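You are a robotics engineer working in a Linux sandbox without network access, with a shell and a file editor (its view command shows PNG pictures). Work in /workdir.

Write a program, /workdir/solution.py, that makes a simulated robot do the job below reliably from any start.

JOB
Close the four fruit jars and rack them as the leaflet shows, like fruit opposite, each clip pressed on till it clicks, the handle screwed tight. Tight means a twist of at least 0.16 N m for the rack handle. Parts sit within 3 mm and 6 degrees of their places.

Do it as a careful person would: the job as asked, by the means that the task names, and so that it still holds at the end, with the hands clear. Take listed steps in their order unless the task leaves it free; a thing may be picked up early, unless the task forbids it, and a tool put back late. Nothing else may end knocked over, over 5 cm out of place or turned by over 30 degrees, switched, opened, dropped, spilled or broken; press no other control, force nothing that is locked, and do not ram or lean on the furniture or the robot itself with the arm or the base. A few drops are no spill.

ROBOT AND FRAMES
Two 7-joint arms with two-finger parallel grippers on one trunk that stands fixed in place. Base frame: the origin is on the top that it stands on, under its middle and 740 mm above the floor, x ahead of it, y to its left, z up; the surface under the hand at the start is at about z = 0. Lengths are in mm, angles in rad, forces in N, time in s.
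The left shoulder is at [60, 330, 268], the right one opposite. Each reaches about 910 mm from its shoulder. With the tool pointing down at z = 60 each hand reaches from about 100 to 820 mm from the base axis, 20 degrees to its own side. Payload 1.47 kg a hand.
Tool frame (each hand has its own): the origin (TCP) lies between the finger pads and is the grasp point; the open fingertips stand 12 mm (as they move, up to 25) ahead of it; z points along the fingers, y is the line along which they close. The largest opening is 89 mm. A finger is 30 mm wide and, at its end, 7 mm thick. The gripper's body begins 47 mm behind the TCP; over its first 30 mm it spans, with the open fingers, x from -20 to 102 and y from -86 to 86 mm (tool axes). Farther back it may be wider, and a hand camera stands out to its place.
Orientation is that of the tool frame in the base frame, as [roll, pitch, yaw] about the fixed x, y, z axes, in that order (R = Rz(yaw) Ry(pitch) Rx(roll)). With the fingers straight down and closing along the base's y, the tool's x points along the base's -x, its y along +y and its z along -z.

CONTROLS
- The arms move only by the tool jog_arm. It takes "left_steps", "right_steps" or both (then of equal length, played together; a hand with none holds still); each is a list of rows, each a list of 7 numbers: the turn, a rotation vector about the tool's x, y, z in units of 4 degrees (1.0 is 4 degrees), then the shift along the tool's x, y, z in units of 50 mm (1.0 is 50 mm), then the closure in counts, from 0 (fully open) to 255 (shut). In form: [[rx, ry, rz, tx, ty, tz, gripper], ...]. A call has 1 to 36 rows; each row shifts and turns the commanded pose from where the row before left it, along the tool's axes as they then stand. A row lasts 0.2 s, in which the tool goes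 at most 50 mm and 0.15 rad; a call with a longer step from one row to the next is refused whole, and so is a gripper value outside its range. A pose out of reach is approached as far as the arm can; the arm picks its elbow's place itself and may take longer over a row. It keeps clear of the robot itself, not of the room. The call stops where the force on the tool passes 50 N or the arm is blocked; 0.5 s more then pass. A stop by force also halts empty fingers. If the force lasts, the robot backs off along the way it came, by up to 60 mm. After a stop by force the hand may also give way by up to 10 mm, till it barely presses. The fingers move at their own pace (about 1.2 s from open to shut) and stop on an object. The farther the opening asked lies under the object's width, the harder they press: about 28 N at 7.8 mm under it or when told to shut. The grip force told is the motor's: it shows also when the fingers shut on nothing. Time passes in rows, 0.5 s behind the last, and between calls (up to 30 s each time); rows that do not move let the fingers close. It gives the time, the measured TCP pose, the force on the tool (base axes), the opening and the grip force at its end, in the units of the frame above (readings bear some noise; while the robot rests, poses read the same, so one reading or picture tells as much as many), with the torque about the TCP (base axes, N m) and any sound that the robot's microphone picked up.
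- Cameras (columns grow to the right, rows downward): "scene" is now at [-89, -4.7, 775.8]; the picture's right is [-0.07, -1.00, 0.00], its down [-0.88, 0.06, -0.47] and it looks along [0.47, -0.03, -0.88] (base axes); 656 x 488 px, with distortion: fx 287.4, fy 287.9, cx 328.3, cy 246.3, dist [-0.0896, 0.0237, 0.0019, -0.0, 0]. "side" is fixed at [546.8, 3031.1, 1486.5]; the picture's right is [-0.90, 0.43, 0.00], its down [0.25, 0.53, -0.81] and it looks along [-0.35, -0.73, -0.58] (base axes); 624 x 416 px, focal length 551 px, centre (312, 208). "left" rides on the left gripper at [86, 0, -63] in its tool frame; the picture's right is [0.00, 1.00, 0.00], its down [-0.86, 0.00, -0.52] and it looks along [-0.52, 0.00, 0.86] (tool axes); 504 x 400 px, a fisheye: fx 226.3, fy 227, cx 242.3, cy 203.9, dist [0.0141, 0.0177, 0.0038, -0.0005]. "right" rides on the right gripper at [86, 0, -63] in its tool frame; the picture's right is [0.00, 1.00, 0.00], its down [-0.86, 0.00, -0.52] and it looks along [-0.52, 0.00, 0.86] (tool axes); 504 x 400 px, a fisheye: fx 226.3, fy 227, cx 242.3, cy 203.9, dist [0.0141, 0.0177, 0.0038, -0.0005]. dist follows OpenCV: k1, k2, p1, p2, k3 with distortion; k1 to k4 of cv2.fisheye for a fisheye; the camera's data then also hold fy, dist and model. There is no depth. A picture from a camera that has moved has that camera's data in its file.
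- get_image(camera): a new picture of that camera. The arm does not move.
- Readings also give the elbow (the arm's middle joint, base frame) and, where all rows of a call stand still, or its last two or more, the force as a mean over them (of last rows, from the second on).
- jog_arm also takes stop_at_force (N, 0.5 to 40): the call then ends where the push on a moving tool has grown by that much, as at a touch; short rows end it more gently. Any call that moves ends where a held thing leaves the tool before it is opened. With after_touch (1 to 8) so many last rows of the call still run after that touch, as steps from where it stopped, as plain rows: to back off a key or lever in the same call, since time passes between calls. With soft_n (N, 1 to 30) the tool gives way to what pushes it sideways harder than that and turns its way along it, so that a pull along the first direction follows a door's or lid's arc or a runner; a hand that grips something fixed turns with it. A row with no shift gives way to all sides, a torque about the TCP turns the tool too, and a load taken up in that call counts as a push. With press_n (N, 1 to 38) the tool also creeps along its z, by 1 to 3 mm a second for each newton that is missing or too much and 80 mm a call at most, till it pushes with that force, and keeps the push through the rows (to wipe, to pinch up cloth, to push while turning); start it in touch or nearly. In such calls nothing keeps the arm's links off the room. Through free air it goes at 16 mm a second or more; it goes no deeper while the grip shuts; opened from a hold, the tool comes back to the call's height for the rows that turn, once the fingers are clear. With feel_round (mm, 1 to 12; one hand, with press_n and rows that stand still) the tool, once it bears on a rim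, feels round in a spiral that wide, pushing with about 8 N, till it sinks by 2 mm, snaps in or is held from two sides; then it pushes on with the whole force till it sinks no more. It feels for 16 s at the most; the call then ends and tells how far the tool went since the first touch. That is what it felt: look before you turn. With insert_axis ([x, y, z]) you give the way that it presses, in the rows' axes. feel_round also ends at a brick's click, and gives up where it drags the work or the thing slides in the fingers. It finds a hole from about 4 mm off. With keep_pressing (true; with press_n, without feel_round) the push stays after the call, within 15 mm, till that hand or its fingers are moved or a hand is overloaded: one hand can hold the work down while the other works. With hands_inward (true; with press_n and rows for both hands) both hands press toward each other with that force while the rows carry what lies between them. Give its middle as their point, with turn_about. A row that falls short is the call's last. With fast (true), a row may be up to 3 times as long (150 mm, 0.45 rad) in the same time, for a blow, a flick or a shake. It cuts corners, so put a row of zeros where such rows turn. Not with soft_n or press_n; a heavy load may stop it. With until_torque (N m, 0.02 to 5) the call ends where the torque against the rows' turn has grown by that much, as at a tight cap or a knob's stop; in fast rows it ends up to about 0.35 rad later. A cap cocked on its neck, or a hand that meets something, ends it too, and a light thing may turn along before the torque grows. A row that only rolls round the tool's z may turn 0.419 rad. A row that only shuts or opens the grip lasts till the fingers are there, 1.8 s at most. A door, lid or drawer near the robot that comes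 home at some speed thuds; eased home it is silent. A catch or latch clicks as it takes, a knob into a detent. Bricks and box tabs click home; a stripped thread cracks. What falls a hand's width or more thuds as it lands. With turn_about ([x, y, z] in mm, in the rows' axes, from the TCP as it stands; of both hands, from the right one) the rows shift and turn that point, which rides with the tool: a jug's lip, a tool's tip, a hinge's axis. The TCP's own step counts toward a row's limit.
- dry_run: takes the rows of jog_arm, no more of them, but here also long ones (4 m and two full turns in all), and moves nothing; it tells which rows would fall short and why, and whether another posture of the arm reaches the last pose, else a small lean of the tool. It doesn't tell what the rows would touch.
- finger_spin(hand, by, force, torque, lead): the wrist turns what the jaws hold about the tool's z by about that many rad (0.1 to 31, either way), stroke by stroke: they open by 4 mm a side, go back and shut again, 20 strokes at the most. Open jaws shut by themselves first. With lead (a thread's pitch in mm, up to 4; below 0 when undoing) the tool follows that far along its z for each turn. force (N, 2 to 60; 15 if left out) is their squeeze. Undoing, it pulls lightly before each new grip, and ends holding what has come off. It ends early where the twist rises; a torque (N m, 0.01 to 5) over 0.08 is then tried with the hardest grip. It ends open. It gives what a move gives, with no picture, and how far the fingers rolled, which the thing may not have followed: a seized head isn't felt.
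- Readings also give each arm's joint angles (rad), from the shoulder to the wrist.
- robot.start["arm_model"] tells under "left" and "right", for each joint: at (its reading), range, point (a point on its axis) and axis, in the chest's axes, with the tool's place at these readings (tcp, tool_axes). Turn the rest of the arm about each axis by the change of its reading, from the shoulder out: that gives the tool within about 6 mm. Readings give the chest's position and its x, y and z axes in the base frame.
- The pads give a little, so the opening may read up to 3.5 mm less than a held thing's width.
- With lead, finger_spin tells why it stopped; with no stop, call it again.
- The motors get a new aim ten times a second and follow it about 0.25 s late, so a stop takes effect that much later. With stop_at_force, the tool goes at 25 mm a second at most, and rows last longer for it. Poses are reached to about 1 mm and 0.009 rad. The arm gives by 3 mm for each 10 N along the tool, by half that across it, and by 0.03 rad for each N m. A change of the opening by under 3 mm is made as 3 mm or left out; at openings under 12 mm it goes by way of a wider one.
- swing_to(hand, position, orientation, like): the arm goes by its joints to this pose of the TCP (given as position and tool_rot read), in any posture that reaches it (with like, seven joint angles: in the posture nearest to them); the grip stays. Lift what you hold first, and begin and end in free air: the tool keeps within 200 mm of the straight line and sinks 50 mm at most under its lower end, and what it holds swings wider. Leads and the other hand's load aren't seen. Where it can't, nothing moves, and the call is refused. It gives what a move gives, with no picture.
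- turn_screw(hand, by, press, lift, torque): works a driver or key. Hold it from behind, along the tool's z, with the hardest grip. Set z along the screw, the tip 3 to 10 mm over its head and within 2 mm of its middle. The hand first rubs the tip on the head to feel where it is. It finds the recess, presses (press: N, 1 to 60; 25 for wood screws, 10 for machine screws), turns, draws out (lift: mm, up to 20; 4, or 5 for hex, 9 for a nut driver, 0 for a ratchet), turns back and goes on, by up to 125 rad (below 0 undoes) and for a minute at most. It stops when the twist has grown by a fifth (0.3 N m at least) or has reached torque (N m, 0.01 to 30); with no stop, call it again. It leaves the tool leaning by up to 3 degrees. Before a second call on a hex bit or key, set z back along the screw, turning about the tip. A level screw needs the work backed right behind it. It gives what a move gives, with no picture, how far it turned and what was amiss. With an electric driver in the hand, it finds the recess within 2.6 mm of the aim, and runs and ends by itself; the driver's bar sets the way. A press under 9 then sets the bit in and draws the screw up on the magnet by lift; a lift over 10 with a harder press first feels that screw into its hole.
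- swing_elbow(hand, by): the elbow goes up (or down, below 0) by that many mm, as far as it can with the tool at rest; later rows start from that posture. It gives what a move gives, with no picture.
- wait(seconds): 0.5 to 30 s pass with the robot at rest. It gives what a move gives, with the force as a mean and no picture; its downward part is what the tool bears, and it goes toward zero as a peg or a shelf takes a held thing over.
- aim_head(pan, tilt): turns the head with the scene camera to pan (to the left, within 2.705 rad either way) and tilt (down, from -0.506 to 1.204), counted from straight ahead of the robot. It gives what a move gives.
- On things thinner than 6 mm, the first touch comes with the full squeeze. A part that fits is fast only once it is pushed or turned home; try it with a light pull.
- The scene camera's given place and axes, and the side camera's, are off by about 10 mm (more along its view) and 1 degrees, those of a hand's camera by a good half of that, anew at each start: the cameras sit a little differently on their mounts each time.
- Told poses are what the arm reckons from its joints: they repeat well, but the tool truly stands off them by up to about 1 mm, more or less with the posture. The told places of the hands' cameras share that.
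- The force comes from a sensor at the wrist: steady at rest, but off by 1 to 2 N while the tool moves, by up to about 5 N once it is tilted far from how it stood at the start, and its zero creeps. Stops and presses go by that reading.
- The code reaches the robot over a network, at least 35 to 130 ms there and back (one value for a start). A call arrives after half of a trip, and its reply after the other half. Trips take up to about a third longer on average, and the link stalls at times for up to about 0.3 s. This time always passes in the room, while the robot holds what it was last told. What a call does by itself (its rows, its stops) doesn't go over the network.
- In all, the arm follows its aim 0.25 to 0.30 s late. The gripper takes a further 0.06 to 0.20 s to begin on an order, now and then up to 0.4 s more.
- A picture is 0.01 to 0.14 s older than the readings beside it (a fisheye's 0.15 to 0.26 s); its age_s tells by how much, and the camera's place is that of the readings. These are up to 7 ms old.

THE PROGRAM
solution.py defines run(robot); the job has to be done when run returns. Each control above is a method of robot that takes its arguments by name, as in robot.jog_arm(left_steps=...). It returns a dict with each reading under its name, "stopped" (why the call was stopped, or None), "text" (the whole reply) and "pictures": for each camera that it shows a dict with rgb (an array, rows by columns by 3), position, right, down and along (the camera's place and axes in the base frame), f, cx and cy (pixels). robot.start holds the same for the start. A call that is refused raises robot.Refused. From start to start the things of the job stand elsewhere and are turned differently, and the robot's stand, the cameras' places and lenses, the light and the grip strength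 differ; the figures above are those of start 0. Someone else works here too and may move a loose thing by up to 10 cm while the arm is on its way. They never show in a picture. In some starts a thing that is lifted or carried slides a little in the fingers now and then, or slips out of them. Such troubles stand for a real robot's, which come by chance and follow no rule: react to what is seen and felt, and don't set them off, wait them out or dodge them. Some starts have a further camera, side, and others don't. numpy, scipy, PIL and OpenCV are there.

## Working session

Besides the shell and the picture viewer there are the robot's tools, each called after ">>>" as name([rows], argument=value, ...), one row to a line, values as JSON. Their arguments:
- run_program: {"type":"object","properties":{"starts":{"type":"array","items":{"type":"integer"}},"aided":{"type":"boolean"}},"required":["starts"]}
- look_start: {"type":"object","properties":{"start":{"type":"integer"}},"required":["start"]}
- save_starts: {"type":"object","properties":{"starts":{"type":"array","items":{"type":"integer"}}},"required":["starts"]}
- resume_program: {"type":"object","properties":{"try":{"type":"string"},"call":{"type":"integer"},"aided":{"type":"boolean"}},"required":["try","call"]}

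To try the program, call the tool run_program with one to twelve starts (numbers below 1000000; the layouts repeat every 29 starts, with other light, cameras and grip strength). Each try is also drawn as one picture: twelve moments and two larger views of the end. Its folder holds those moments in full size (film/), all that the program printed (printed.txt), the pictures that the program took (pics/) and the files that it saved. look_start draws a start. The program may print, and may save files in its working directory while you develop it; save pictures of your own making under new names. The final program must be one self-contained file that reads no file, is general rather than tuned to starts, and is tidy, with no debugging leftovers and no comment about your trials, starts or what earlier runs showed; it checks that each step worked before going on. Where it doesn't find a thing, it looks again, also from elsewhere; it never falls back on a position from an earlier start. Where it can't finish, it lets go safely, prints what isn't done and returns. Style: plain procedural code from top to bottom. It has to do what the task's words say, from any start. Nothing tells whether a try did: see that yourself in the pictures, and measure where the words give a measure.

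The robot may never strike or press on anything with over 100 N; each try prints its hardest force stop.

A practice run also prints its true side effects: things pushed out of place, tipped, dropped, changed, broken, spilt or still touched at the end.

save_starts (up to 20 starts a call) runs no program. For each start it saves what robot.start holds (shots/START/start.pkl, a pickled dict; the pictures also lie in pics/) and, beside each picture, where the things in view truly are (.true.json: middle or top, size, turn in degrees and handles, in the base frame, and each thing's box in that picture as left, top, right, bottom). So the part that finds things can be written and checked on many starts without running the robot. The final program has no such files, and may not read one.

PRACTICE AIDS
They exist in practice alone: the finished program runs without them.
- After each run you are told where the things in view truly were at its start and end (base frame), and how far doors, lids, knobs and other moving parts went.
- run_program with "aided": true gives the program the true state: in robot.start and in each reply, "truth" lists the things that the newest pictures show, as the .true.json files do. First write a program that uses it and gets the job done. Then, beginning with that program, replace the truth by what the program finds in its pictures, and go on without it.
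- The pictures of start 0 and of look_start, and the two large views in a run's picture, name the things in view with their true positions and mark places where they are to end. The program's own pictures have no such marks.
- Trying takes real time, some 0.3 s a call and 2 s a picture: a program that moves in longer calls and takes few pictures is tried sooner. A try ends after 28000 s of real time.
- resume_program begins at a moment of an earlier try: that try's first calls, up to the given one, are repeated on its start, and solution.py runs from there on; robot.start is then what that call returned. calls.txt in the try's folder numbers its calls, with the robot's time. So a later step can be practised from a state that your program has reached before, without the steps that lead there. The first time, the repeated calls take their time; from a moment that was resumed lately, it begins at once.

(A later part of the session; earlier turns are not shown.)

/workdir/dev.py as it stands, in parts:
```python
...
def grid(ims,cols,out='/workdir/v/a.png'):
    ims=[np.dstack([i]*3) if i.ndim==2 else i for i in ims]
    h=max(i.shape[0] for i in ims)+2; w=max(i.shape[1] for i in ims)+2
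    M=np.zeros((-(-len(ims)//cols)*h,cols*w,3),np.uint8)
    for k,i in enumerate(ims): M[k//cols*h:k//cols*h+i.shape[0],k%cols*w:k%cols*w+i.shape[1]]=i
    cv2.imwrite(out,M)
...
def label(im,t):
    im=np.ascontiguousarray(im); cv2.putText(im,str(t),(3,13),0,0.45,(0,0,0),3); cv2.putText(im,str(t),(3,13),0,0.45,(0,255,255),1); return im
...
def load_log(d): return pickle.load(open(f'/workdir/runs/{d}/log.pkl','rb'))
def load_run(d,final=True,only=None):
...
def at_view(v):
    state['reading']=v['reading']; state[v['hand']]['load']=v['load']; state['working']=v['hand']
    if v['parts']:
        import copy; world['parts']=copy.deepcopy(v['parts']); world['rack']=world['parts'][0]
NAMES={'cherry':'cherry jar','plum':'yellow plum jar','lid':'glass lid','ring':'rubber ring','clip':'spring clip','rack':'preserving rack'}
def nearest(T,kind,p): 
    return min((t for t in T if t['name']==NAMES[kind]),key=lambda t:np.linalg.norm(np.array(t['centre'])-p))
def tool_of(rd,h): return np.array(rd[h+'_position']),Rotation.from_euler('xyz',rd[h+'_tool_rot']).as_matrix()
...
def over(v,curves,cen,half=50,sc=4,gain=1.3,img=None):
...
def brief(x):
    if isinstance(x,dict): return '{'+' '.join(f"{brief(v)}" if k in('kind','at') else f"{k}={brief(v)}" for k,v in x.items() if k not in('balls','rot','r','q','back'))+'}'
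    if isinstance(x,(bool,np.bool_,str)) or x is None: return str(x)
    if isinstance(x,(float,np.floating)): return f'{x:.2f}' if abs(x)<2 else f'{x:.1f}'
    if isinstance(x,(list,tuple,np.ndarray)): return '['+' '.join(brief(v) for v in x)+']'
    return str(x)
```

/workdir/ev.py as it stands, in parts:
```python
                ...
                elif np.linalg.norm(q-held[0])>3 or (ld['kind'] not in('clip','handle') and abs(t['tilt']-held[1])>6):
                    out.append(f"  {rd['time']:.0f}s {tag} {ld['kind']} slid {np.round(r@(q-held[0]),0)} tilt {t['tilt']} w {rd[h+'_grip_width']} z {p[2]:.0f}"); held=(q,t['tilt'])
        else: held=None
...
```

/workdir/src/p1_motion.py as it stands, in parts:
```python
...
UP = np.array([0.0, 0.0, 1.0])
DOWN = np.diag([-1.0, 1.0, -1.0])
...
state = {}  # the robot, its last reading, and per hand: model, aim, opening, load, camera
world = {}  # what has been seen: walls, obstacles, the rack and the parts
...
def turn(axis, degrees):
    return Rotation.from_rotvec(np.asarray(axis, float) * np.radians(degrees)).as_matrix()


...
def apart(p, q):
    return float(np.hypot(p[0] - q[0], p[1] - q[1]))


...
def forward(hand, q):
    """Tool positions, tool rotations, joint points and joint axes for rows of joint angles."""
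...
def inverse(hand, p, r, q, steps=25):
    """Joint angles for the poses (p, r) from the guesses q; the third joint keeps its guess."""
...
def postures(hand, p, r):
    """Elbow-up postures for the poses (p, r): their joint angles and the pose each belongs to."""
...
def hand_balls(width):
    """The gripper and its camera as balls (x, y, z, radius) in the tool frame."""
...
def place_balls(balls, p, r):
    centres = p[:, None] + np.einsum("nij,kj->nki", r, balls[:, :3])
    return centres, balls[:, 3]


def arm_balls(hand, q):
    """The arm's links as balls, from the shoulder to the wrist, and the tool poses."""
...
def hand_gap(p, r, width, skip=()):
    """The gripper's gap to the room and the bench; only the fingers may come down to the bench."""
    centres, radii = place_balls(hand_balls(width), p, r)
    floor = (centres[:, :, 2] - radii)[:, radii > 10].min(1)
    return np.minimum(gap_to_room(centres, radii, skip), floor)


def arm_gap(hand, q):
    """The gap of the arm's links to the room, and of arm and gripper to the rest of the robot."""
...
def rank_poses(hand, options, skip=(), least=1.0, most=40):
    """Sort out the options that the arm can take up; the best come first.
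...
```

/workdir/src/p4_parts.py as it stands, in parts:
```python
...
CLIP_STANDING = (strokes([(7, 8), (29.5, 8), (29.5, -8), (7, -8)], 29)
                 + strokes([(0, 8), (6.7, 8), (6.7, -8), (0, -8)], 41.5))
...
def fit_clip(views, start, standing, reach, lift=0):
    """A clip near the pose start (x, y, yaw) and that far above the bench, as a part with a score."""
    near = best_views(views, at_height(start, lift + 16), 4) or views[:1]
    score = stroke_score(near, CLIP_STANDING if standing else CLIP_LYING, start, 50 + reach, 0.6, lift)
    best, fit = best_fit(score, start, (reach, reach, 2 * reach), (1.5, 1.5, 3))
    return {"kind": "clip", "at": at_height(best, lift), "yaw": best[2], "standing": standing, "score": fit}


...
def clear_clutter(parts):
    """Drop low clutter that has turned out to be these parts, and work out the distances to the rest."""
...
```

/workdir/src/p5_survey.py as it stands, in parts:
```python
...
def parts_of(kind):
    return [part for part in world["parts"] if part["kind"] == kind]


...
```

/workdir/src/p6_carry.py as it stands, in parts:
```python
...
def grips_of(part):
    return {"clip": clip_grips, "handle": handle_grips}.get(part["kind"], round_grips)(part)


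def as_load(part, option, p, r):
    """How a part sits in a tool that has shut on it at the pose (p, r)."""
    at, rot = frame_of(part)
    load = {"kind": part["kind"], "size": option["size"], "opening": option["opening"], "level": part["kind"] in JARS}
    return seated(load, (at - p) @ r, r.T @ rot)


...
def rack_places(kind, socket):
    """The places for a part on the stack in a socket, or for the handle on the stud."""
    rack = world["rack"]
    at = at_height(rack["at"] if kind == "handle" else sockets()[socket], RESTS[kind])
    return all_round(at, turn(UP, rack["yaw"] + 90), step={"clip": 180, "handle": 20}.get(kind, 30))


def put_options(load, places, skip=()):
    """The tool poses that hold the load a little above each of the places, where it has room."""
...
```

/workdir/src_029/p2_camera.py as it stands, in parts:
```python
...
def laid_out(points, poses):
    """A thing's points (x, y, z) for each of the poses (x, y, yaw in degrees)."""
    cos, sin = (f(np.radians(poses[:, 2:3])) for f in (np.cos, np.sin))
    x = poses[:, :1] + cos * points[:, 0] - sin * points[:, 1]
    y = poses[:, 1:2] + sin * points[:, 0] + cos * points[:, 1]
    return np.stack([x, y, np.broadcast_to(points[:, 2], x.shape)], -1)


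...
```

```bash
cd /workdir && cat >> dev.py <<'E'
def load_ck(d,k):
    L=load_log(d); c=pickle.loads(L['ck'][k]); state.clear(); world.clear(); state.update(c['state']); world.update(c['world'])
    state['reading']=[x['reading'] for x in L['calls'] if x['reading'].get('time')==c['time'] and 'left_position' in x['reading']][-1]; clear_clutter([]); return L
E
cat > t21.py <<'E'
exec(open('dev.py').read())
np.set_printoptions(precision=2,suppress=True,linewidth=200)
L=load_ck('031_start4',8)
print(state['right']['arm']['range'].round(2).tolist())
ring=parts_of('ring')[0]; g=grips_of(ring); skip=[ring]+parts_of('board')
p,r=(np.array([o[k] for o in g]) for k in 'pr')
print('gap',hand_gap(p,r,22,skip).round(0))
q,i=postures('right',p,r); print(len(q),len(set(i)))
hi,good=inverse('right',p[i]+85*UP,r[i],q,12); print(good.sum())
a=arm_gap('right',q); b=arm_gap('right',hi)
for k in np.argsort(-np.minimum(a,b))[:12]: print(i[k],q[k],hi[k],good[k],a[k].round(),b[k].round())
L=load_ck('031_start3',2)
pl=parts_of('plum')[1]; g=grips_of(pl); o=rank_poses('right',g,[pl])[0]; load=as_load(pl,o,o['p'],o['r'])
opts=put_options(load,rack_places('plum',1),[pl]); print(len(opts))
p,r=(np.array([o[k] for o in opts]) for k in 'pr')
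print('gap',hand_gap(p,r,76,[pl]).round(0))
q,i=postures('right',p,r); print(len(q),len(set(i)))
hi,good=inverse('right',p[i]+77*UP,r[i],q,12); print(good.sum())
a=arm_gap('right',q); b=arm_gap('right',hi)
for k in np.argsort(-np.minimum(a,b))[:12]: print(i[k],q[k],hi[k],good[k],a[k].round(),b[k].round())
E
python3 t21.py
```

```text
[[-3.05, 3.05], [-2.02, 2.06], [-3.05, 3.05], [-0.05, 3.16], [-3.05, 3.05], [-1.66, 3.11], [-3.05, 3.05]]
gap [33. 40. 39. 39. 36. 36. 32. 32. 29. 29. 25. 25. 22. 23. 21. 21. 13. 13.  3.  3. -3. -3. -2. -2. -3. -3. -2. -2.  6.  6. 16. 16. 21. 21. 23. 23. 26. 26. 30. 30. 34. 34. 37. 37. 32. 40. 28. 40.]
0 0
0
12
gap [30. 22.  9.  9. 22. 37. 30. 22.  9.  9. 22. 37.]
0 0
0
```

```bash
cd /workdir && cat > t21.py <<'E'
exec(open('dev.py').read())
np.set_printoptions(precision=2,suppress=True,linewidth=200)
L=load_ck('031_start4',8)
rng=np.random.default_rng(0)
for P in ([237,-381,40],[245,-244,72],[200,-330,40],[280,-330,40]):
    N=1500; q0=rng.uniform(-1,1,(N,7))*[2.5,1,2.5,0,2,0.5,3]+[0,0,0,2.4,0,1,0]
    R=np.array([turn(UP,y)@DOWN for y in rng.uniform(0,360,N)])
    q,g=inverse('right',np.tile(P,(N,1)).astype(float),R,q0,60)
    pp,rr,_,_=forward('right',q); ok=np.linalg.norm(pp-P,axis=1)<1
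    a=arm_gap('right',q); print(P,'conv',ok.sum(),'inlimits',g.sum(),'clear',(g&(a>0)).sum())
    i=np.flatnonzero(g&(np.abs(q[:,0])<2.5)); i=i[np.argsort(np.abs(q[i,2]))][[0,5,10,20,40,80]] if len(i)>80 else i[:5]
    for k in i: print('   ',q[k],a[k].round())
    i=np.flatnonzero(ok&(np.abs(q[:,2])<0.3))[:3]
    for k in i: print('  x',q[k],a[k].round())
E
python3 t21.py
```

```text
[237, -381, 40] conv 1419 inlimits 21 clear 8
    [ 1.28 -0.34 -1.3   2.8   2.46 -0.54 -2.6 ] 32.0
    [-1.95 -0.65  1.33  2.87 -2.11 -0.76  2.48] -10.0
    [-1.93  0.25  1.85  2.77  2.62 -0.5   0.87] -11.0
    [-1.94 -0.61  1.32  2.86 -2.14 -0.72 -1.42] -10.0
    [ 1.63  0.09 -1.99  2.73 -2.95 -0.45 -2.74] 32.0
  x [-0.14 -0.71 -0.3   3.24 -0.34  0.62  2.  ] 0.0
  x [-0.19 -0.7  -0.2   3.24 -0.23  0.61 -0.61] -1.0
  x [-0.24 -0.7  -0.1   3.24 -0.11  0.6   0.17] -2.0
[245, -244, 72] conv 1378 inlimits 187 clear 42
    [-0.54 -0.14  0.89  2.65 -2.95 -0.58  2.64] 32.0
    [-0.7  -0.18  1.02  2.66 -2.87 -0.59 -1.32] 24.0
    [ 1.24 -1.18 -1.1   3.06 -1.07  1.22 -0.25] -45.0
    [ 1.26 -1.23 -1.13  3.05 -1.1   1.27 -2.29] -48.0
    [ 1.32 -1.34 -1.18  3.04 -1.16  1.38 -0.42] -51.0
    [ 1.45 -1.68 -1.29  3.02 -1.31  1.71  2.08] -39.0
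  x [ 0.4  -0.75  0.05  3.15  0.05  0.74 -2.52] 26.0
  x [ 0.61 -3.51  0.13  3.94 -0.11  2.71  0.54] -92.0
  x [ 0.31 -0.75  0.2   3.14  0.2   0.75 -1.46] 27.0
[200, -330, 40] conv 1438 inlimits 72 clear 42
    [ 0.7  -0.21 -0.56  2.89  2.88 -0.44  1.02] 30.0
    [ 1.96  0.37 -2.24  2.94 -2.54 -0.51 -0.45] 30.0
    [-1.31 -0.45  0.97  2.96 -2.41 -0.56 -2.1 ] -48.0
    [-1.98  0.35  2.26  2.94  2.56 -0.51  0.4 ] -39.0
    [ 0.96 -0.27 -0.75  2.91  2.73 -0.47 -1.02] 30.0
  x [-0.13 -2.73 -0.18  3.67 -0.09  2.22 -0.45] -57.0
  x [-0.02 -1.32  0.24  3.41  0.27  1.06 -2.33] -45.0
  x [-0.01 -1.32  0.14  3.42  0.16  1.05 -0.56] -45.0
[280, -330, 40] conv 1444 inlimits 409 clear 147
    [ 0.9   0.11 -0.97  2.61 -2.95 -0.48 -0.92] 32.0
    [-0.7  -0.65  1.    3.06  0.92  0.7  -0.26] -8.0
    [ 0.7  -0.66 -1.01  3.06 -0.92  0.71 -1.16] 32.0
    [ 0.72 -0.67 -1.03  3.05 -0.94  0.72  1.34] 32.0
    [-0.76 -0.72  1.09  3.05  1.    0.76  1.63] -19.0
    [ 0.84 -0.81 -1.18  3.03 -1.1   0.86 -0.2 ] 15.0
  x [ 0.04 -0.46 -0.07  3.12 -0.06  0.49  1.08] 32.0
  x [ 0.01 -0.46 -0.01  3.12 -0.01  0.49  2.47] 32.0
  x [ 0.13 -0.47 -0.2   3.12 -0.19  0.49  2.36] 32.0
```

```bash
cd /workdir && cat t9.py | cut -c1-260; grep -n "RETRY" runs/031_start6/trace.txt | head -12; grep -n "note_clips\|clip.*None\|search_near" runs/031_start6/trace.txt | cut -c1-330 | head -20
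```

```text
exec(open('dev.py').read())
for d in('024_start5','024_start12','024_start14','024_start4'):
    V=load_run(d); W=[v for v in V if 'overview' in v['tag']]; map_room(W); t=time.time()
    rack={"kind": "rack", "at": np.array([300.0, -150, 0]), "yaw": 0.0, "stacks": [[], [], [], []]}; world.update(rack=rack,parts=[rack]); find_rack(W)
    f,_=fit_holes([v for v in V if 'calib' in v['tag']][-1],(*rack['at'][:2],0),(25,25,45)); rack.update(at=at_height(f,0),yaw=f[2])
    take_stock(W); print(d,round(time.time()-t,1),[(p['kind'],round(p.get('score',0),2)) for p in world['parts']])
    note_clips([blank_leaflets(v) for v in V if v['tag'].endswith('run/look_at')],(0,710),(-world['bench']['edge']-30,0))
    state['working']='right'
    for h,s in(('left',1),('right',-1)):
        state[h]['rest']=joints(h)
    state['right']['rest']=[v for v in V if v['hand']=='left'][-1]['reading']['right_joint angles']
    for p in list(world['parts']):
        if p['kind'] in('rack','board'): continue
        t=time.time(); k=p['kind']
        goal=all_round(at_height(sockets()[0],SEATS.get(k,22)),np.eye(3)) if p.get('standing',True) else free_spots(p,True)
        plan=plan_pick(p,goal,True); how='direct'
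        if not plan: plan=plan_pick(p,free_spots(p,False),False); how='relay'
        o=plan and plan[1][0]
        print('  ',k,np.round(p['at']),how,plan and (plan[0],round(o['cost'],1),round(o['gap'],1),o['size'],o['opening'],round(np.degrees(np.arccos(-o['r'][2,2])))),round(time.time()-t,1))
107:648 RETRY the clip isn't where it was
126:761 RETRY the clip has slipped out of the fingers
136:820 RETRY the clip isn't where it was
142:844 RETRY the clip isn't where it was
148:868 RETRY the clip isn't where it was
154:893 RETRY the clip isn't where it was
160:917 RETRY the clip isn't where it was
169:992 RETRY the clip doesn't click
176:1014 RETRY the hand met something
6:131 v28 note_clips [{clip [133.9 -163.1 0.0] yaw: 88.49 False s0.49} {clip [530.3 -355.1 0.0] yaw: 82.32 False s0.48} {clip [429.9 -251.9 0.0] yaw: 272.09 False s0.45} {clip [429.3 -448.2 0.0] yaw: 13.2 False s0.45}] [4.0s]
95:572 v76 plan_pick (clip True None) [0.6s]
105:648 v81 see_again ({clip [159.8 161.2 0.0] yaw: 89.95 np.True_} -> None) [0.0s]
108:664 v84 note_clips [{clip [530.3 -355.1 0.0] yaw: 82.32 False s0.48} {clip [429.9 -251.9 0.0] yaw: 272.09 False s0.45} {clip [429.3 -448.2 0.0] yaw: 13.2 False s0.45} {clip [160.4 160.3 0.0] yaw: 91.49 True s0.34}] [4.1s]
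109:664 v84 search_near ([159.8 161.2 0.0] [{clip [530.3 -355.1 0.0] yaw: 82.32 False s0.48} {clip [429.9 -251.9 0.0] yaw: 272.09 False s0.45} {clip [429.3 -448.2 0.0] yaw: 13.2 False s0.45} {clip [160.4 160.3 0.0] yaw: 91.49 True s0.34}]) [4.8s]
118:712 v87 plan_pick (clip True None) [0.6s]
127:776 v94 note_clips [{clip [530.3 -355.1 0.0] yaw: 82.32 False s0.48} {clip [429.3 -448.2 0.0] yaw: 13.2 False s0.45} {clip [263.0 116.1 0.0] yaw: 299.28 False s0.46}] [4.1s]
128:776 v94 search_near ([316.2 152.8 79.7] [{clip [530.3 -355.1 0.0] yaw: 82.32 False s0.48} {clip [429.3 -448.2 0.0] yaw: 13.2 False s0.45} {clip [263.0 116.1 0.0] yaw: 299.28 False s0.46}]) [4.5s]
134:820 v97 see_again ({clip [159.5 160.1 0.0] yaw: 89.96 np.True_} -> None) [0.0s]
137:837 v100 note_clips [{clip [530.3 -355.1 0.0] yaw: 82.32 False s0.48} {clip [429.3 -448.2 0.0] yaw: 13.2 False s0.45} {clip [160.0 159.9 0.0] yaw: 90.53 True s0.35}] [4.3s]
138:837 v100 search_near ([159.5 160.1 0.0] [{clip [530.3 -355.1 0.0] yaw: 82.32 False s0.48} {clip [429.3 -448.2 0.0] yaw: 13.2 False s0.45} {clip [160.0 159.9 0.0] yaw: 90.53 True s0.35}]) [5.0s]
140:844 v101 see_again ({clip [160.0 159.9 0.0] yaw: 90.53 True s0.35} -> None) [0.0s]
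143:861 v104 note_clips [{clip [530.3 -355.1 0.0] yaw: 82.32 False s0.48} {clip [429.3 -448.2 0.0] yaw: 13.2 False s0.45} {clip [159.9 160.3 0.0] yaw: 90.77 True s0.33}] [4.1s]
144:861 v104 search_near ([160.0 159.9 0.0] [{clip [530.3 -355.1 0.0] yaw: 82.32 False s0.48} {clip [429.3 -448.2 0.0] yaw: 13.2 False s0.45} {clip [159.9 160.3 0.0] yaw: 90.77 True s0.33}]) [4.9s]
146:868 v105 see_again ({clip [159.9 160.3 0.0] yaw: 90.77 True s0.33} -> None) [0.0s]
149:885 v108 note_clips [{clip [530.3 -355.1 0.0] yaw: 82.32 False s0.48} {clip [429.3 -448.2 0.0] yaw: 13.2 False s0.45} {clip [159.6 160.1 0.0] yaw: 90.72 True s0.34}] [3.9s]
150:885 v108 search_near ([159.9 160.3 0.0] [{clip [530.3 -355.1 0.0] yaw: 82.32 False s0.48} {clip [429.3 -448.2 0.0] yaw: 13.2 False s0.45} {clip [159.6 160.1 0.0] yaw: 90.72 True s0.34}]) [4.6s]
152:893 v109 see_again ({clip [159.6 160.1 0.0] yaw: 90.72 True s0.34} -> None) [0.0s]
155:910 v112 note_clips [{clip [530.3 -355.1 0.0] yaw: 82.32 False s0.48} {clip [429.3 -448.2 0.0] yaw: 13.2 False s0.45} {clip [159.6 159.9 0.0] yaw: 90.43 True s0.35}] [4.2s]
156:910 v112 search_near ([159.6 160.1 0.0] [{clip [530.3 -355.1 0.0] yaw: 82.32 False s0.48} {clip [429.3 -448.2 0.0] yaw: 13.2 False s0.45} {clip [159.6 159.9 0.0] yaw: 90.43 True s0.35}]) [4.9s]
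```

```bash
cd /workdir && sed -n 95,106p runs/031_start6/trace.txt | cut -c1-200; sed -n 161,172p runs/031_start6/trace.txt | cut -c1-200; cat > t20.py <<'E'
exec(open('dev.py').read())
ims=[]
for d in ('031_start6','031_start1','031_start0'):
    L=load_log(d)
    ns=[n for n,e in enumerate(L['log']) if e['tag'].endswith('aim_at/take_view') and 'add_clip' in e['tag']]
    V=load_run(d,only=lambda n,e:n in ns)
    for v in V:
        at_view(v); p,r=v['pose']; c=min(parts_of('clip'),key=lambda c:apart(c['at'],p+85*r[:,2]))
        if not c['standing']: continue
        s=fit_clip([v],(*c['at'][:2],c['yaw']),True,9)
        t=nearest(v['truth'],'clip',c['at']+20*UP) 
        print(d,v['n'],brief(c),brief(s),t['centre'],t.get('turn'))
        pts=laid_out(np.concatenate([q for q,_ in CLIP_STANDING]),np.array([[*s['at'][:2],s['yaw']]]))[0][::3]
        ims.append(label(over(v,[pts],c['at']+25*UP,45,2.8),f"{d[-1]} {v['n']} {s['score']:.2f}"))
grid(ims,6)
E
python3 t20.py
```

```text
572 v76 plan_pick (clip True None) [0.6s]
572 v76 plan_pick (clip False (right {size: 64.4 opening: 78 cost: 4.69} tilt 30)) [0.9s]
576 v77 see_again ({clip [133.9 -163.1 0.0] yaw: 88.49 False s0.49} -> {clip [133.9 -164.0 0.0] yaw: 87.77 False s0.63}) [0.0s]
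589 v78 pick ({clip size: 64.4 opening: 78 [-13.3 0.1 13.0]} 64.4) [0.4s]
602 v78 touch_down ([320.3 151.0 8.0] high 0.3) [0.1s]
606 v78 plan_pick (clip True (right {size: 64.4 opening: 78 cost: 2.92} tilt 30)) [0.6s]
612 v79 see_again ({clip [295.5 137.9 0.0] yaw: -241.65 np.False_} -> {clip [291.6 134.8 0.0] yaw: -239.66 np.False_ s0.41}) [0.0s]
625 v80 pick ({clip size: 64.4 opening: 78 [-12.1 0.5 28.1]} 64.8) [0.4s]
639 v80 touch_down ([160.0 160.0 0.0] high 4.14) [0.0s]
643 v80 plan_pick (clip True (right {size: 14.8 opening: 28 cost: 3.05} tilt 0)) [0.1s]
648 v81 see_again ({clip [159.8 161.2 0.0] yaw: 89.95 np.True_} -> None) [0.0s]
648 pick TROUBLE the clip isn't where it was
934 v116 note_clips [{clip [530.3 -355.1 0.0] yaw: 82.32 False s0.48} {clip [429.3 -448.2 0.0] yaw: 13.2 False s0.45} {clip [160.0 159.9 0.0] yaw: 91.01 True s0.33}] [4.2s]
934 v116 search_near ([159.6 159.9 0.0] [{clip [530.3 -355.1 0.0] yaw: 82.32 False s0.48} {clip [429.3 -448.2 0.0] yaw: 13.2 False s0.45} {clip [160.0 159.9 0.0] yaw: 91.01 True s0.33}]) [4.9s]
934 v116 plan_pick (clip True (right {size: 14.8 opening: 28 cost: 2.53} tilt 0)) [0.1s]
942 v117 see_again ({clip [160.0 159.9 0.0] yaw: 91.01 True s0.33} -> {clip [159.4 161.1 0.0] yaw: 89.5 True s0.23}) [0.0s]
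955 v118 pick ({clip size: 14.8 opening: 28 [0.0 0.0 54.0]} 14.8) [0.2s]
957 v119 see_rack (True {rack [370.8 -39.9 0.0] yaw: -5.87}) [0.1s]
968 v119 touch_down ([332.9 7.9 59.4] high 4.06) [0.0s]
992 press_home TROUBLE the clip doesn't click
992 RETRY the clip doesn't click
   ! 994.4 recover/glide snap 
1002 touch_down TROUBLE the hand met something
1008 touch_down TROUBLE the hand met something
031_start6 80 {clip [159.8 161.2 0.00] yaw=90.0 standing=True tries=1} {clip [158.7 161.6 0.00] yaw=90.1 standing=True score=0.19} [160.0, 161.0, 21.0] None
031_start6 84 {clip [160.4 160.3 0.00] yaw=91.5 standing=True score=0.34 tries=1} {clip [160.1 161.3 0.00] yaw=90.5 standing=True score=0.21} [160.0, 161.0, 21.0] None
031_start6 96 {clip [159.5 160.1 0.00] yaw=90.0 standing=True tries=1} {clip [158.4 161.1 0.00] yaw=89.5 standing=True score=0.20} [160.0, 161.0, 21.0] None
031_start6 100 {clip [160.0 159.9 0.00] yaw=90.5 standing=True score=0.35 tries=1} {clip [159.3 160.5 0.00] yaw=89.3 standing=True score=0.19} [160.0, 161.0, 21.0] None
031_start6 104 {clip [159.9 160.3 0.00] yaw=90.8 standing=True score=0.33 tries=1} {clip [159.9 160.9 0.00] yaw=89.9 standing=True score=0.18} [160.0, 161.0, 21.0] None
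031_start6 108 {clip [159.6 160.1 0.00] yaw=90.7 standing=True score=0.34 tries=1} {clip [159.7 160.1 0.00] yaw=88.9 standing=True score=0.20} [160.0, 161.0, 21.0] None
031_start6 112 {clip [159.6 159.9 0.00] yaw=90.4 standing=True score=0.35 tries=1} {clip [159.3 159.1 0.00] yaw=88.5 standing=True score=0.19} [160.0, 161.0, 21.0] None
031_start6 116 {clip [160.0 159.9 0.00] yaw=91.0 standing=True score=0.33 tries=1} {clip [159.4 161.1 0.00] yaw=89.5 standing=True score=0.23} [160.0, 161.0, 21.0] None
031_start1 81 {clip [180.2 39.8 0.00] yaw=-0.13 standing=True tries=1} {clip [182.1 32.4 0.00] yaw=16.7 standing=True score=0.01} [185.0, 19.0, 8.0] None
031_start1 87 {clip [219.8 100.3 0.00] yaw=120.1 standing=True tries=1} {clip [218.5 99.4 0.00] yaw=119.6 standing=True score=0.29} [219.0, 101.0, 21.0] None
031_start1 92 {clip [219.6 100.3 0.00] yaw=119.7 standing=True tries=1} {clip [218.9 99.6 0.00] yaw=120.0 standing=True score=0.33} [220.0, 100.0, 21.0] None
031_start1 99 {clip [140.0 101.0 0.00] yaw=120.0 standing=True tries=1} {clip [140.0 104.6 0.00] yaw=111.9 standing=True score=0.35} [139.0, 104.0, 21.0] None
031_start1 104 {clip [220.3 100.5 0.00] yaw=119.8 standing=True tries=1} {clip [220.0 98.5 0.00] yaw=119.6 standing=True score=0.37} [311.0, 1.0, 79.0] None
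031_start0 79 {clip [220.0 100.0 0.00] yaw=90.2 standing=True tries=1} {clip [219.9 99.7 0.00] yaw=89.3 standing=True score=0.31} [220.0, 101.0, 21.0] None
031_start0 86 {clip [199.7 -0.58 0.00] yaw=149.9 standing=True tries=1} {clip [196.9 1.37 0.00] yaw=144.6 standing=True score=0.39} [197.0, 2.0, 21.0] None
031_start0 91 {clip [199.6 0.52 0.00] yaw=150.2 standing=True tries=1} {clip [203.4 -0.64 0.00] yaw=145.0 standing=True score=0.38} [372.0, -29.0, 79.0] None
031_start0 98 {clip [180.7 -19.8 0.00] yaw=150.1 standing=True tries=1} {clip [180.4 -20.7 0.00] yaw=150.8 standing=True score=0.45} [182.0, -20.0, 21.0] None
```

View /workdir/v/a.png

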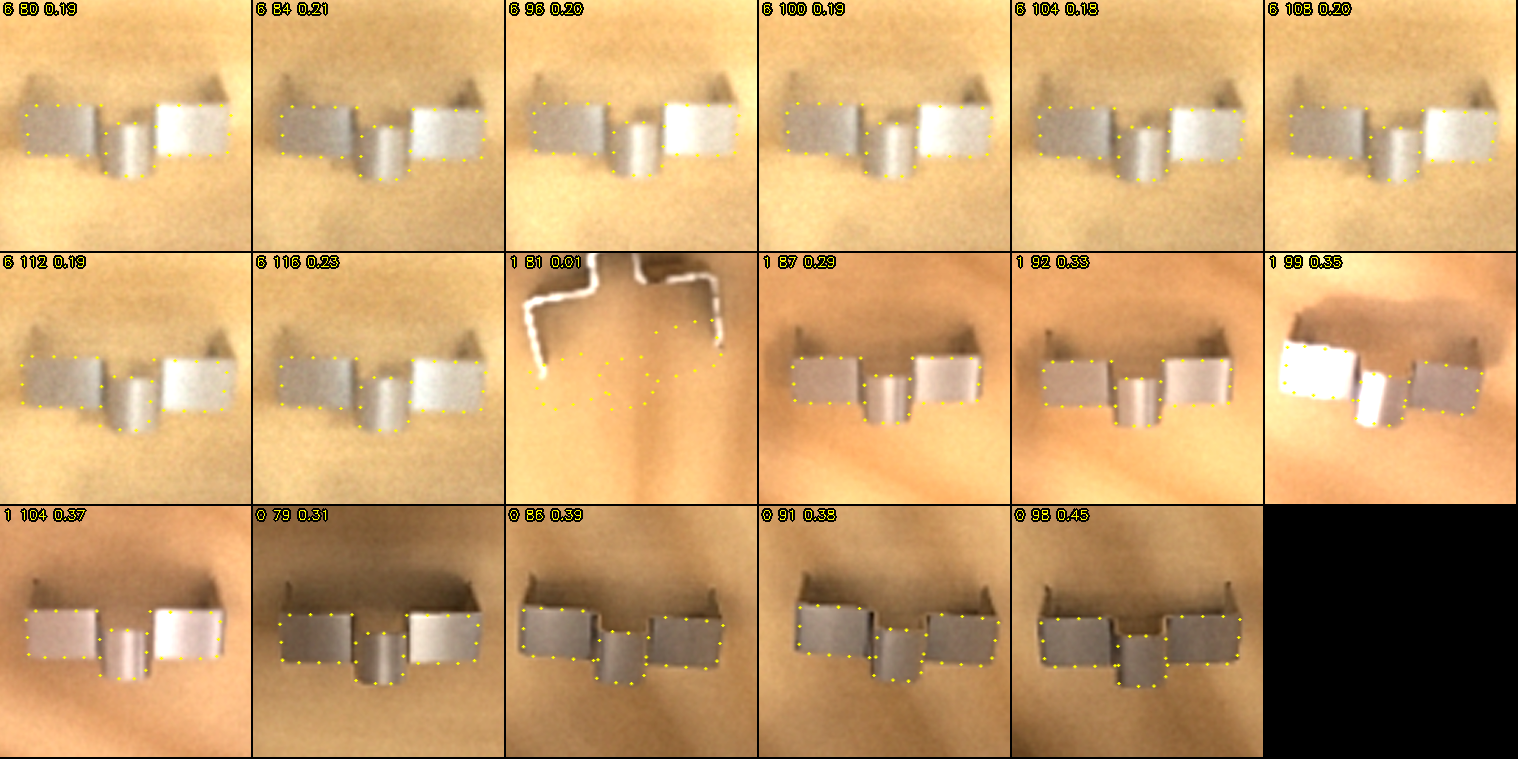

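```bash
cd /workdir && cat > t22.py <<'E'
exec(open('dev.py').read())
L=load_log(sys.argv[1]); t0,t1=map(float,sys.argv[2:4])
for c in L['calls']:
    r=c['reading']; h=c['hand']
    if 'time' in r and t0<=r['time']<=t1 and h+'_position' in r:
        P=np.array(r[h+'_position']); T=c['truth'] or []
        s=' '.join(f"{t['name'].split()[-1][:3]}{[int(x) for x in t['centre']]}" for t in T if apart(t['centre'],P)<25 and t['name']!='preserving rack').replace(', ',',')
        print(r['time'],c['tag'].split('/')[-2:][0][:10],r[h+'_position'],r[h+'_force'],r[h+'_grip_width'],r.get('heard') or '',(r.get('stopped') or '')[:20],s)
E
python3 t22.py 031_start6 966 995 | cut -c1-190; grep -h press_home runs/031*/trace.txt | cut -c1-100
```

```text
967.5 shift [333.0, 8.3, 117.5] [0.4, 1.0, 1.9] 14.8  stopped in row 21 (r rin[332,9,70] jar[332,8,43] lid[332,9,78] cli[335,8,81]
968.4 shift [333.0, 8.4, 117.3] [0.3, 0.7, 3.5] 14.8   rin[332,9,70] jar[332,8,43] lid[332,9,78] cli[335,8,81]
969.2 shift [333.2, 8.5, 117.0] [-0.6, -0.6, 7.4] 14.8   rin[332,9,70] jar[332,8,43] lid[332,9,78] cli[335,8,80]
970.2 shift [333.2, 8.5, 117.0] [0.0, -1.8, 9.7] 14.8   rin[332,9,70] jar[332,8,43] lid[332,9,78] cli[335,8,80]
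971.0 shift [333.3, 8.4, 116.8] [-0.2, -1.0, 10.9] 14.8   rin[332,9,70] jar[332,8,43] lid[332,9,78] cli[335,8,80]
971.8 shift [333.5, 8.5, 116.5] [-1.3, -2.1, 14.4] 14.8   rin[332,9,69] jar[332,8,42] lid[332,9,78] cli[335,8,80]
972.7 shift [333.4, 8.4, 115.2] [-0.8, -0.4, 13.8] 14.8   rin[332,9,69] jar[332,8,42] lid[332,9,78] cli[335,8,79]
973.5 shift [333.5, 8.5, 115.1] [-1.7, -1.7, 16.8] 14.8   rin[332,9,69] jar[332,8,42] lid[332,9,78] cli[335,8,79]
974.3 shift [333.5, 8.6, 115.1] [-1.5, -3.4, 20.5] 14.8   rin[332,9,69] jar[332,8,42] lid[332,9,78] cli[335,9,79]
975.1 shift [333.5, 8.5, 115.0] [-1.6, -2.2, 21.7] 14.8   rin[332,9,69] jar[332,8,42] lid[332,9,78] cli[335,9,79]
976.0 shift [333.6, 8.4, 115.0] [-2.5, -1.8, 24.7] 14.8   rin[332,9,69] jar[332,8,42] lid[333,9,78] cli[335,9,79]
976.8 shift [333.5, 8.4, 114.9] [-1.4, -2.3, 26.4] 14.8   rin[332,9,69] jar[332,8,42] lid[333,9,78] cli[335,9,79]
977.7 shift [333.6, 8.4, 114.9] [-2.3, -2.2, 29.6] 14.8   rin[332,9,69] jar[332,8,42] lid[333,9,78] cli[335,9,79]
978.5 shift [333.7, 8.4, 114.8] [-3.0, -3.1, 31.6] 14.8   rin[332,9,69] jar[332,8,42] lid[333,9,78] cli[335,9,79]
979.3 shift [333.8, 8.3, 114.5] [-1.8, -2.4, 32.4] 15.1   rin[332,9,69] jar[332,8,42] lid[333,9,78] cli[335,9,79]
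980.1 shift [334.0, 8.3, 112.9] [-2.0, -2.7, 32.2] 15.1   rin[332,9,69] jar[332,8,42] lid[333,9,78] cli[335,9,79]
981.0 shift [333.9, 8.2, 112.8] [-0.5, -1.3, 32.7] 15.1   rin[332,9,69] jar[332,8,42] lid[333,9,78] cli[335,9,79]
981.8 shift [333.9, 8.2, 112.6] [-1.5, -2.6, 36.5] 15.1   rin[332,9,69] jar[332,8,42] lid[333,9,78] cli[335,9,79]
982.7 shift [334.0, 8.2, 112.4] [-1.9, -1.7, 38.2] 15.1   rin[332,9,69] jar[332,8,42] lid[333,9,78] cli[335,9,79]
983.5 shift [334.0, 8.2, 112.5] [-2.5, -2.3, 40.0] 15.1   rin[332,9,69] jar[332,8,42] lid[333,9,78] cli[335,9,79]
984.3 shift [333.9, 8.1, 112.5] [-1.1, -1.2, 41.0] 15.1   rin[332,9,69] jar[332,8,42] lid[333,9,78] cli[335,8,79]
985.2 shift [334.0, 8.1, 112.4] [-1.5, -1.8, 43.0] 15.1   rin[332,9,69] jar[332,8,42] lid[333,9,78] cli[335,8,79]
986.0 shift [334.0, 8.1, 112.4] [-1.6, -2.1, 42.9] 15.1   rin[332,9,69] jar[332,8,42] lid[333,9,78] cli[335,9,79]
986.8 shift [334.0, 8.0, 112.4] [-1.8, -0.8, 44.3] 15.1   rin[332,9,69] jar[332,8,42] lid[333,9,78] cli[336,8,79]
987.7 shift [334.0, 8.0, 112.4] [-0.7, -1.4, 45.9] 15.1   rin[332,9,69] jar[332,8,42] lid[333,9,78] cli[335,8,79]
988.5 shift [333.9, 7.9, 112.4] [-0.8, -0.4, 47.1] 15.1   rin[332,9,69] jar[332,8,42] lid[333,9,78] cli[335,8,79]
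989.5 shift [333.9, 7.9, 112.4] [-0.7, -0.3, 47.1] 15.1   rin[332,9,69] jar[332,8,42] lid[333,9,78] cli[335,8,79]
990.3 shift [334.0, 8.0, 112.3] [-1.3, -1.0, 49.0] 15.1   rin[332,9,69] jar[332,8,42] lid[333,9,78] cli[336,8,79]
991.2 shift [334.0, 8.0, 112.3] [-1.3, -1.1, 49.0] 15.1   rin[332,9,69] jar[332,8,42] lid[333,9,78] cli[336,8,79]
992.2 press_home [333.6, 8.3, 112.7] [0.7, 0.6, 2.9] 14.8   rin[332,9,70] jar[332,8,43] lid[333,9,78] cli[334,8,79]
994.4 recover [333.3, 8.1, 198.3] [0.5, 0.9, -2.0] 14.8 snap  rin[334,8,155] jar[334,8,128] lid[335,9,163] cli[334,8,165]
   ! 703.4 traced/add_clip/press_home/shift/glide snap 
704 v82 press_home (23.3 [459.0 -33.7 112.3]) [0.1s]
   ! 822.7 traced/add_clip/press_home/shift/glide snap 
824 v89 press_home (15.0 [372.0 -29.3 112.3]) [0.1s]
   ! 906.9 traced/add_clip/press_home/shift/glide snap 
908 v94 press_home (17.7 [368.8 -116.9 112.6]) [0.1s]
   ! 1036.9 traced/add_clip/press_home/shift/glide snap 
1038 v101 press_home (15.9 [456.5 -120.8 112.3]) [0.1s]
   ! 728.3 traced/add_clip/press_home/shift/glide snap 
729 v90 press_home (25.8 [397.2 13.4 113.6]) [0.1s]
   ! 819.1 traced/add_clip/press_home/shift/glide snap 
820 v95 press_home (26.7 [310.2 0.5 113.3]) [0.1s]
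   ! 946.0 traced/add_clip/press_home/shift/glide snap 
947 v102 press_home (11.2 [324.4 -85.6 113.1]) [0.0s]
   ! 1021.4 traced/add_clip/press_home/shift/glide snap 
1022 v107 press_home (12.8 [410.8 -73.8 113.2]) [0.1s]
   ! 707.2 traced/add_clip/press_home/shift/glide snap 
708 v87 press_home (26.1 [419.1 -0.4 113.3]) [0.1s]
992 press_home TROUBLE the clip doesn't click
```

```bash
cd /workdir && cat > t23.py <<'E'
exec(open('dev.py').read())
for d in sys.argv[1:]:
    L=load_log(d); C=L['calls']; lifts=0
    for i,c in enumerate(C):
        if c['load'] and not C[i-1]['load']: lifts+=1; t0=C[i-1]['reading'].get('time'); 
        if c['tag'].endswith('recover') or 'recover' in c['tag']:
            if 'recover' not in C[i-1]['tag'] and C[i-1]['load'] and not c['load']:
                h=c['hand']; k=C[i-1]['load']['kind']; P=np.array(c['reading'].get(h+'_position',C[i-1]['reading'].get(h+'_position')))
                t=nearest(c['truth'],k,P) if c['truth'] and k in NAMES else {}
                print(d,'lift',lifts,k,C[i-1]['tag'].split('/')[-3:],P,{a:b for a,b in t.items() if a in('centre','tilt_deg','tilt','turn_deg')})
    print(d,'lifts',lifts)
E
python3 t23.py 029_start0 029_start14 029_start5 030_start5 031_start{0,1,2,3,4,6} | cut -c1-250
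```

```text
029_start0 lifts 22
029_start14 lifts 5
029_start5 lifts 24Traceback (most recent call last):
  File "/workdir/t23.py", line 3, in <module>
    L=load_log(d); C=L['calls']; lifts=0
  File "<string>", line 24, in load_log
FileNotFoundError: [Errno 2] No such file or directory: '/workdir/runs/030_start5/log.pkl'
```

```bash
cd /workdir && cat > t20.py <<'E'
exec(open('dev.py').read())
ims=[]
L=load_log('031_start2')
ns=[n for n,e in enumerate(L['log']) if 'search_near' in e['tag']][:3]
V=load_run('031_start2',only=lambda n,e:n in ns)
for v in V:
    t=nearest(v['truth'],'cherry',np.array([341,60,28])); print(t)
    ims.append(label(over(v,[],t['centre'],50,5,1.1),v['n']))
grid(ims,3)
E
python3 t20.py
```

```text
{'name': 'cherry jar', 'centre': [341.0, 60.0, 28.0], 'size': [58.0, 58.0, 69.0], 'yaw': 137.0, 'tilt': 86, 'foot_top_z': [-15.0, 71.0]}
{'name': 'cherry jar', 'centre': [341.0, 60.0, 28.0], 'size': [58.0, 58.0, 69.0], 'yaw': 137.0, 'tilt': 86, 'foot_top_z': [-15.0, 71.0]}
{'name': 'cherry jar', 'centre': [341.0, 60.0, 28.0], 'size': [58.0, 58.0, 69.0], 'yaw': 137.0, 'tilt': 86, 'foot_top_z': [-15.0, 71.0]}
```

View /workdir/v/a.png

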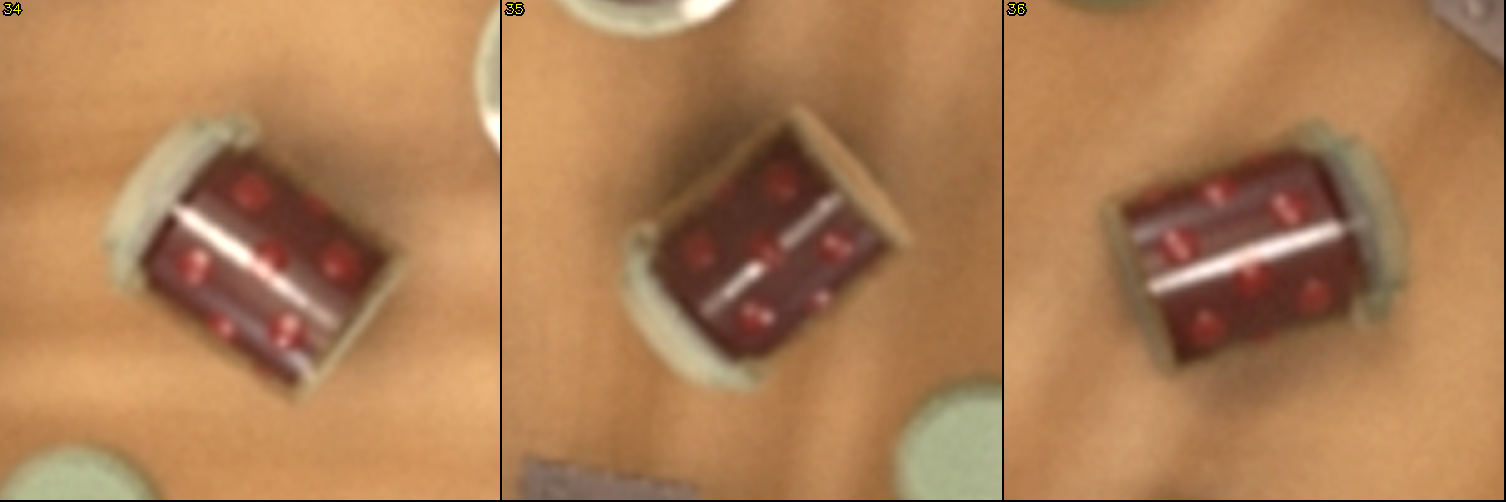

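```bash
cd /workdir && python3 t23.py 031_start{0,1,2,3,4,6} | cut -c1-250; python3 t22.py 031_start1 612 624 | cut -c1-170; grep -n "touch_down (\[[0-9.]* -\?[0-9.]* 0.0\]" runs/031_start[016]/trace.txt | cut -c6-110
```

```text
031_start0 lifts 24
031_start1 lifts 23
031_start2 lift 1 cherry ['pick', 'shift', 'glide'] [310.8 -13.7 153.7] {'centre': [381.0, -30.0, 35.0], 'tilt': 0}
031_start2 lifts 3
031_start3 lift 5 plum ['fetch', 'pick', 'take_view'] [ 219.6 -100.   142. ] {'centre': [220.0, -99.0, 35.0], 'tilt': 0}
031_start3 lift 14 plum ['fetch', 'pick', 'take_view'] [ 220.1 -100.1  141. ] {'centre': [220.0, -100.0, 35.0], 'tilt': 0}
031_start3 lifts 50
031_start4 lifts 7
031_start6 lift 17 clip ['fetch', 'pick', 'take_view'] [337.3 164.8  99.2] {'centre': [258.0, 113.0, 8.0], 'tilt': 90}
031_start6 lifts 19
612.4 touch_down [180.6, 23.4, 106.0] [0.0, 0.3, -0.3] 64.5   cli[181,40,105]
613.2 touch_down [180.6, 23.3, 106.0] [0.0, 0.3, -0.4] 64.5   cli[181,40,105]
616.3 settle [180.1, 23.3, 44.6] [-0.2, 0.1, -0.2] 64.5   cli[180,40,43]
617.2 settle [180.2, 23.3, 45.7] [-0.2, 0.1, -0.2] 64.5   cli[180,40,45]
619.7 shift [180.5, 23.4, 31.9] [0.0, 0.0, 0.8] 64.5  stopped in row 9 (le cli[181,40,31]
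620.9 let_go [180.5, 23.4, 31.8] [-0.3, 0.1, 0.2] 78.3   cli[185,19,8]
622.4 shift [180.1, -14.7, 42.3] [0.0, 0.1, -0.2] 78.3   
623.6 shift [180.6, -14.7, 117.0] [0.0, 0.2, 0.0] 78.3   
031_start0/trace.txt:116:661 v79 touch_down ([220.0 100.0 0.0] high 0.26) [0.0s]
031_start0/trace.txt:133:782 v86 touch_down ([200.0 0.0 0.0] high 9.21) [0.0s]
031_start0/trace.txt:145:862 v91 touch_down ([200.0 0.0 0.0] high 9.55) [0.0s]
031_start0/trace.txt:165:994 v98 touch_down ([180.0 -20.0 0.0] high 2.51) [0.1s]
031_start0/trace.txt:177:1079 v103 touch_down ([220.0 -80.0 0.0] high -1.65) [0.0s]
031_start1/trace.txt:101:620 v81 touch_down ([180.0 40.0 0.0] high 10.4) [0.0s]
031_start1/trace.txt:111:684 v87 touch_down ([220.0 100.0 0.0] high 1.49) [0.0s]
031_start1/trace.txt:123:775 v92 touch_down ([220.0 100.0 0.0] high -0.21) [0.0s]
031_start1/trace.txt:140:906 v99 touch_down ([140.0 100.0 0.0] high 10.83) [0.0s]
031_start1/trace.txt:152:982 v104 touch_down ([220.0 100.0 0.0] high 1.02) [0.0s]
031_start1/trace.txt:169:1089 v113 touch_down ([160.0 -40.0 0.0] high -0.85) [0.0s]
031_start6/trace.txt:103:639 v80 touch_down ([160.0 160.0 0.0] high 4.14) [0.0s]
031_start6/trace.txt:132:812 v96 touch_down ([160.0 160.0 0.0] high 0.95) [0.0s]
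```

```bash
cd /workdir && cat > t24.py <<'E'
exec(open('dev.py').read())
np.set_printoptions(precision=1,suppress=True,linewidth=200)
for d in sys.argv[1:]:
    L=load_ck(d,1); C=L['calls']
    for i,c in enumerate(C):
        if c['tag'].endswith('set_down/touch_down/feel/shift/glide') and c['load']['kind'] in('clip','handle'):
            h=c['hand']; rd=c['reading']; p,r=tool_of(rd,h); b=hand_balls(rd[h+'_grip_width']); cen,rad=place_balls(b,p[None],r[None])
            low=cen[0,:,2]-rad; k=np.argmin(np.where(rad>10,low,99)); ac,ar,_,_=arm_balls(h,np.array(rd[h+'_joint angles'])); al=ac[0,:,2]-ar
            ld=c['load']; print(d[-2:],rd['time'],ld['kind'],'foot z',(p+r@ld['at'])[2].round(1),'tilt',np.degrees(np.arccos(-r[2,2])).round(),'camup',r[2,0].round(1),'ball',b[k],low[k].round(1),'tips',low[rad<=10].min().round(1),'arm',al.argmin(),al.min().round(1),'F',rd[h+'_force'],'M',rd[h+'_moment'])
E
python3 t24.py 031_start{0,1,6}
```

```text
t0 660.9 clip foot z 0.3 tilt 68.0 camup 0.9 ball [  0.   42.2 -26.3  15. ] 18.1 tips 3.2 arm 17 52.3 F [-1.7, 0.4, 0.7] M [-0.06, -0.12, 0.08]
t0 747.3 clip foot z 8.1 tilt 15.0 camup -0.3 ball [  0.  -17.4 -21.3  15. ] 33.9 tips 1.5 arm 17 172.3 F [-0.8, 0.0, 0.5] M [0.01, -0.14, 0.01]
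t0 781.9 clip foot z 9.2 tilt 75.0 camup 1.0 ball [   0.    0. -112.   40.] 20.3 tips 12.0 arm 17 38.0 F [-0.6, -0.2, -0.4] M [-0.02, 0.0, 0.06]
t0 862.1 clip foot z 9.5 tilt 75.0 camup 1.0 ball [   0.    0. -112.   40.] 20.1 tips 12.5 arm 17 37.9 F [-0.4, -1.6, 1.2] M [0.1, -0.07, -0.02]
t0 948.2 handle foot z 10.3 tilt 21.0 camup -0.3 ball [  0.  -15.  -21.5  15. ] 32.0 tips 2.7 arm 17 167.7 F [-0.7, -0.1, 0.3] M [-0.02, -0.05, 0.05]
t0 993.5 clip foot z 2.5 tilt 60.0 camup 0.9 ball [  0.  -42.2 -26.3  15. ] 24.8 tips 5.2 arm 17 81.0 F [-0.9, -0.7, 1.8] M [0.16, -0.21, 0.05]
t0 1079.0 handle foot z -1.7 tilt 75.0 camup -1.0 ball [ 86.   0. -72.  22.] 8.1 tips 74.5 arm 17 101.0 F [-1.3, -0.5, -0.3] M [-0.07, 0.01, 0.09]
t1 619.7 clip foot z 10.4 tilt 75.0 camup 1.0 ball [   0.    0. -112.   40.] 21.2 tips 13.1 arm 17 38.8 F [0.0, 0.0, 0.8] M [-0.18, -0.01, -0.1]
t1 683.6 clip foot z 1.5 tilt 60.0 camup 0.9 ball [  0.   42.2 -26.4  15. ] 24.0 tips 4.5 arm 17 79.2 F [0.0, 0.3, 1.0] M [0.04, 0.06, -0.1]
t1 774.6 clip foot z -0.2 tilt 68.0 camup 0.9 ball [  0.   42.2 -26.4  15. ] 17.4 tips 2.6 arm 17 51.0 F [0.0, 0.4, 0.7] M [0.01, 0.04, -0.06]
t1 866.1 clip foot z 8.0 tilt 0.0 camup 0.0 ball [  0.   42.2 -26.4  15. ] 33.0 tips 2.0 arm 17 172.3 F [0.4, 0.7, 0.7] M [-0.13, 0.07, -0.01]
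t1 905.6 clip foot z 10.7 tilt 75.0 camup 1.0 ball [   0.    0. -112.   40.] 21.2 tips 13.0 arm 17 38.9 F [1.2, 1.4, 3.4] M [0.18, -0.27, 0.1]
t1 981.5 clip foot z 1.0 tilt 60.0 camup 0.9 ball [  0.  -42.2 -26.4  15. ] 23.2 tips 3.6 arm 17 78.4 F [0.2, 0.9, 1.3] M [-0.03, -0.06, 0.1]
t1 1089.0 handle foot z -0.8 tilt 75.0 camup -1.0 ball [ 86.   0. -72.  22.] 8.0 tips 74.7 arm 17 100.5 F [0.1, 0.8, 0.8] M [0.02, -0.04, 0.05]
t6 602.4 clip foot z 8.3 tilt 30.0 camup 0.5 ball [  0.   42.2 -26.3  15. ] 33.8 tips 2.9 arm 17 151.5 F [0.5, 0.6, 1.1] M [-0.01, 0.01, 0.01]
t6 639.4 clip foot z 4.0 tilt 60.0 camup 0.9 ball [  0.   42.4 -26.4  15. ] 27.0 tips 7.3 arm 17 84.1 F [0.4, 1.2, 1.3] M [-0.07, -0.04, 0.14]
t6 741.2 clip foot z 8.0 tilt 0.0 camup 0.0 ball [  0.  -17.4 -21.3  15. ] 31.8 tips 0.8 arm 17 176.2 F [0.6, 1.0, 0.9] M [-0.13, 0.08, 0.01]
t6 811.6 clip foot z 1.0 tilt 60.0 camup 0.9 ball [  0.   42.2 -26.3  15. ] 23.5 tips 4.1 arm 17 78.5 F [0.6, 1.4, 1.6] M [-0.06, -0.08, 0.14]
```

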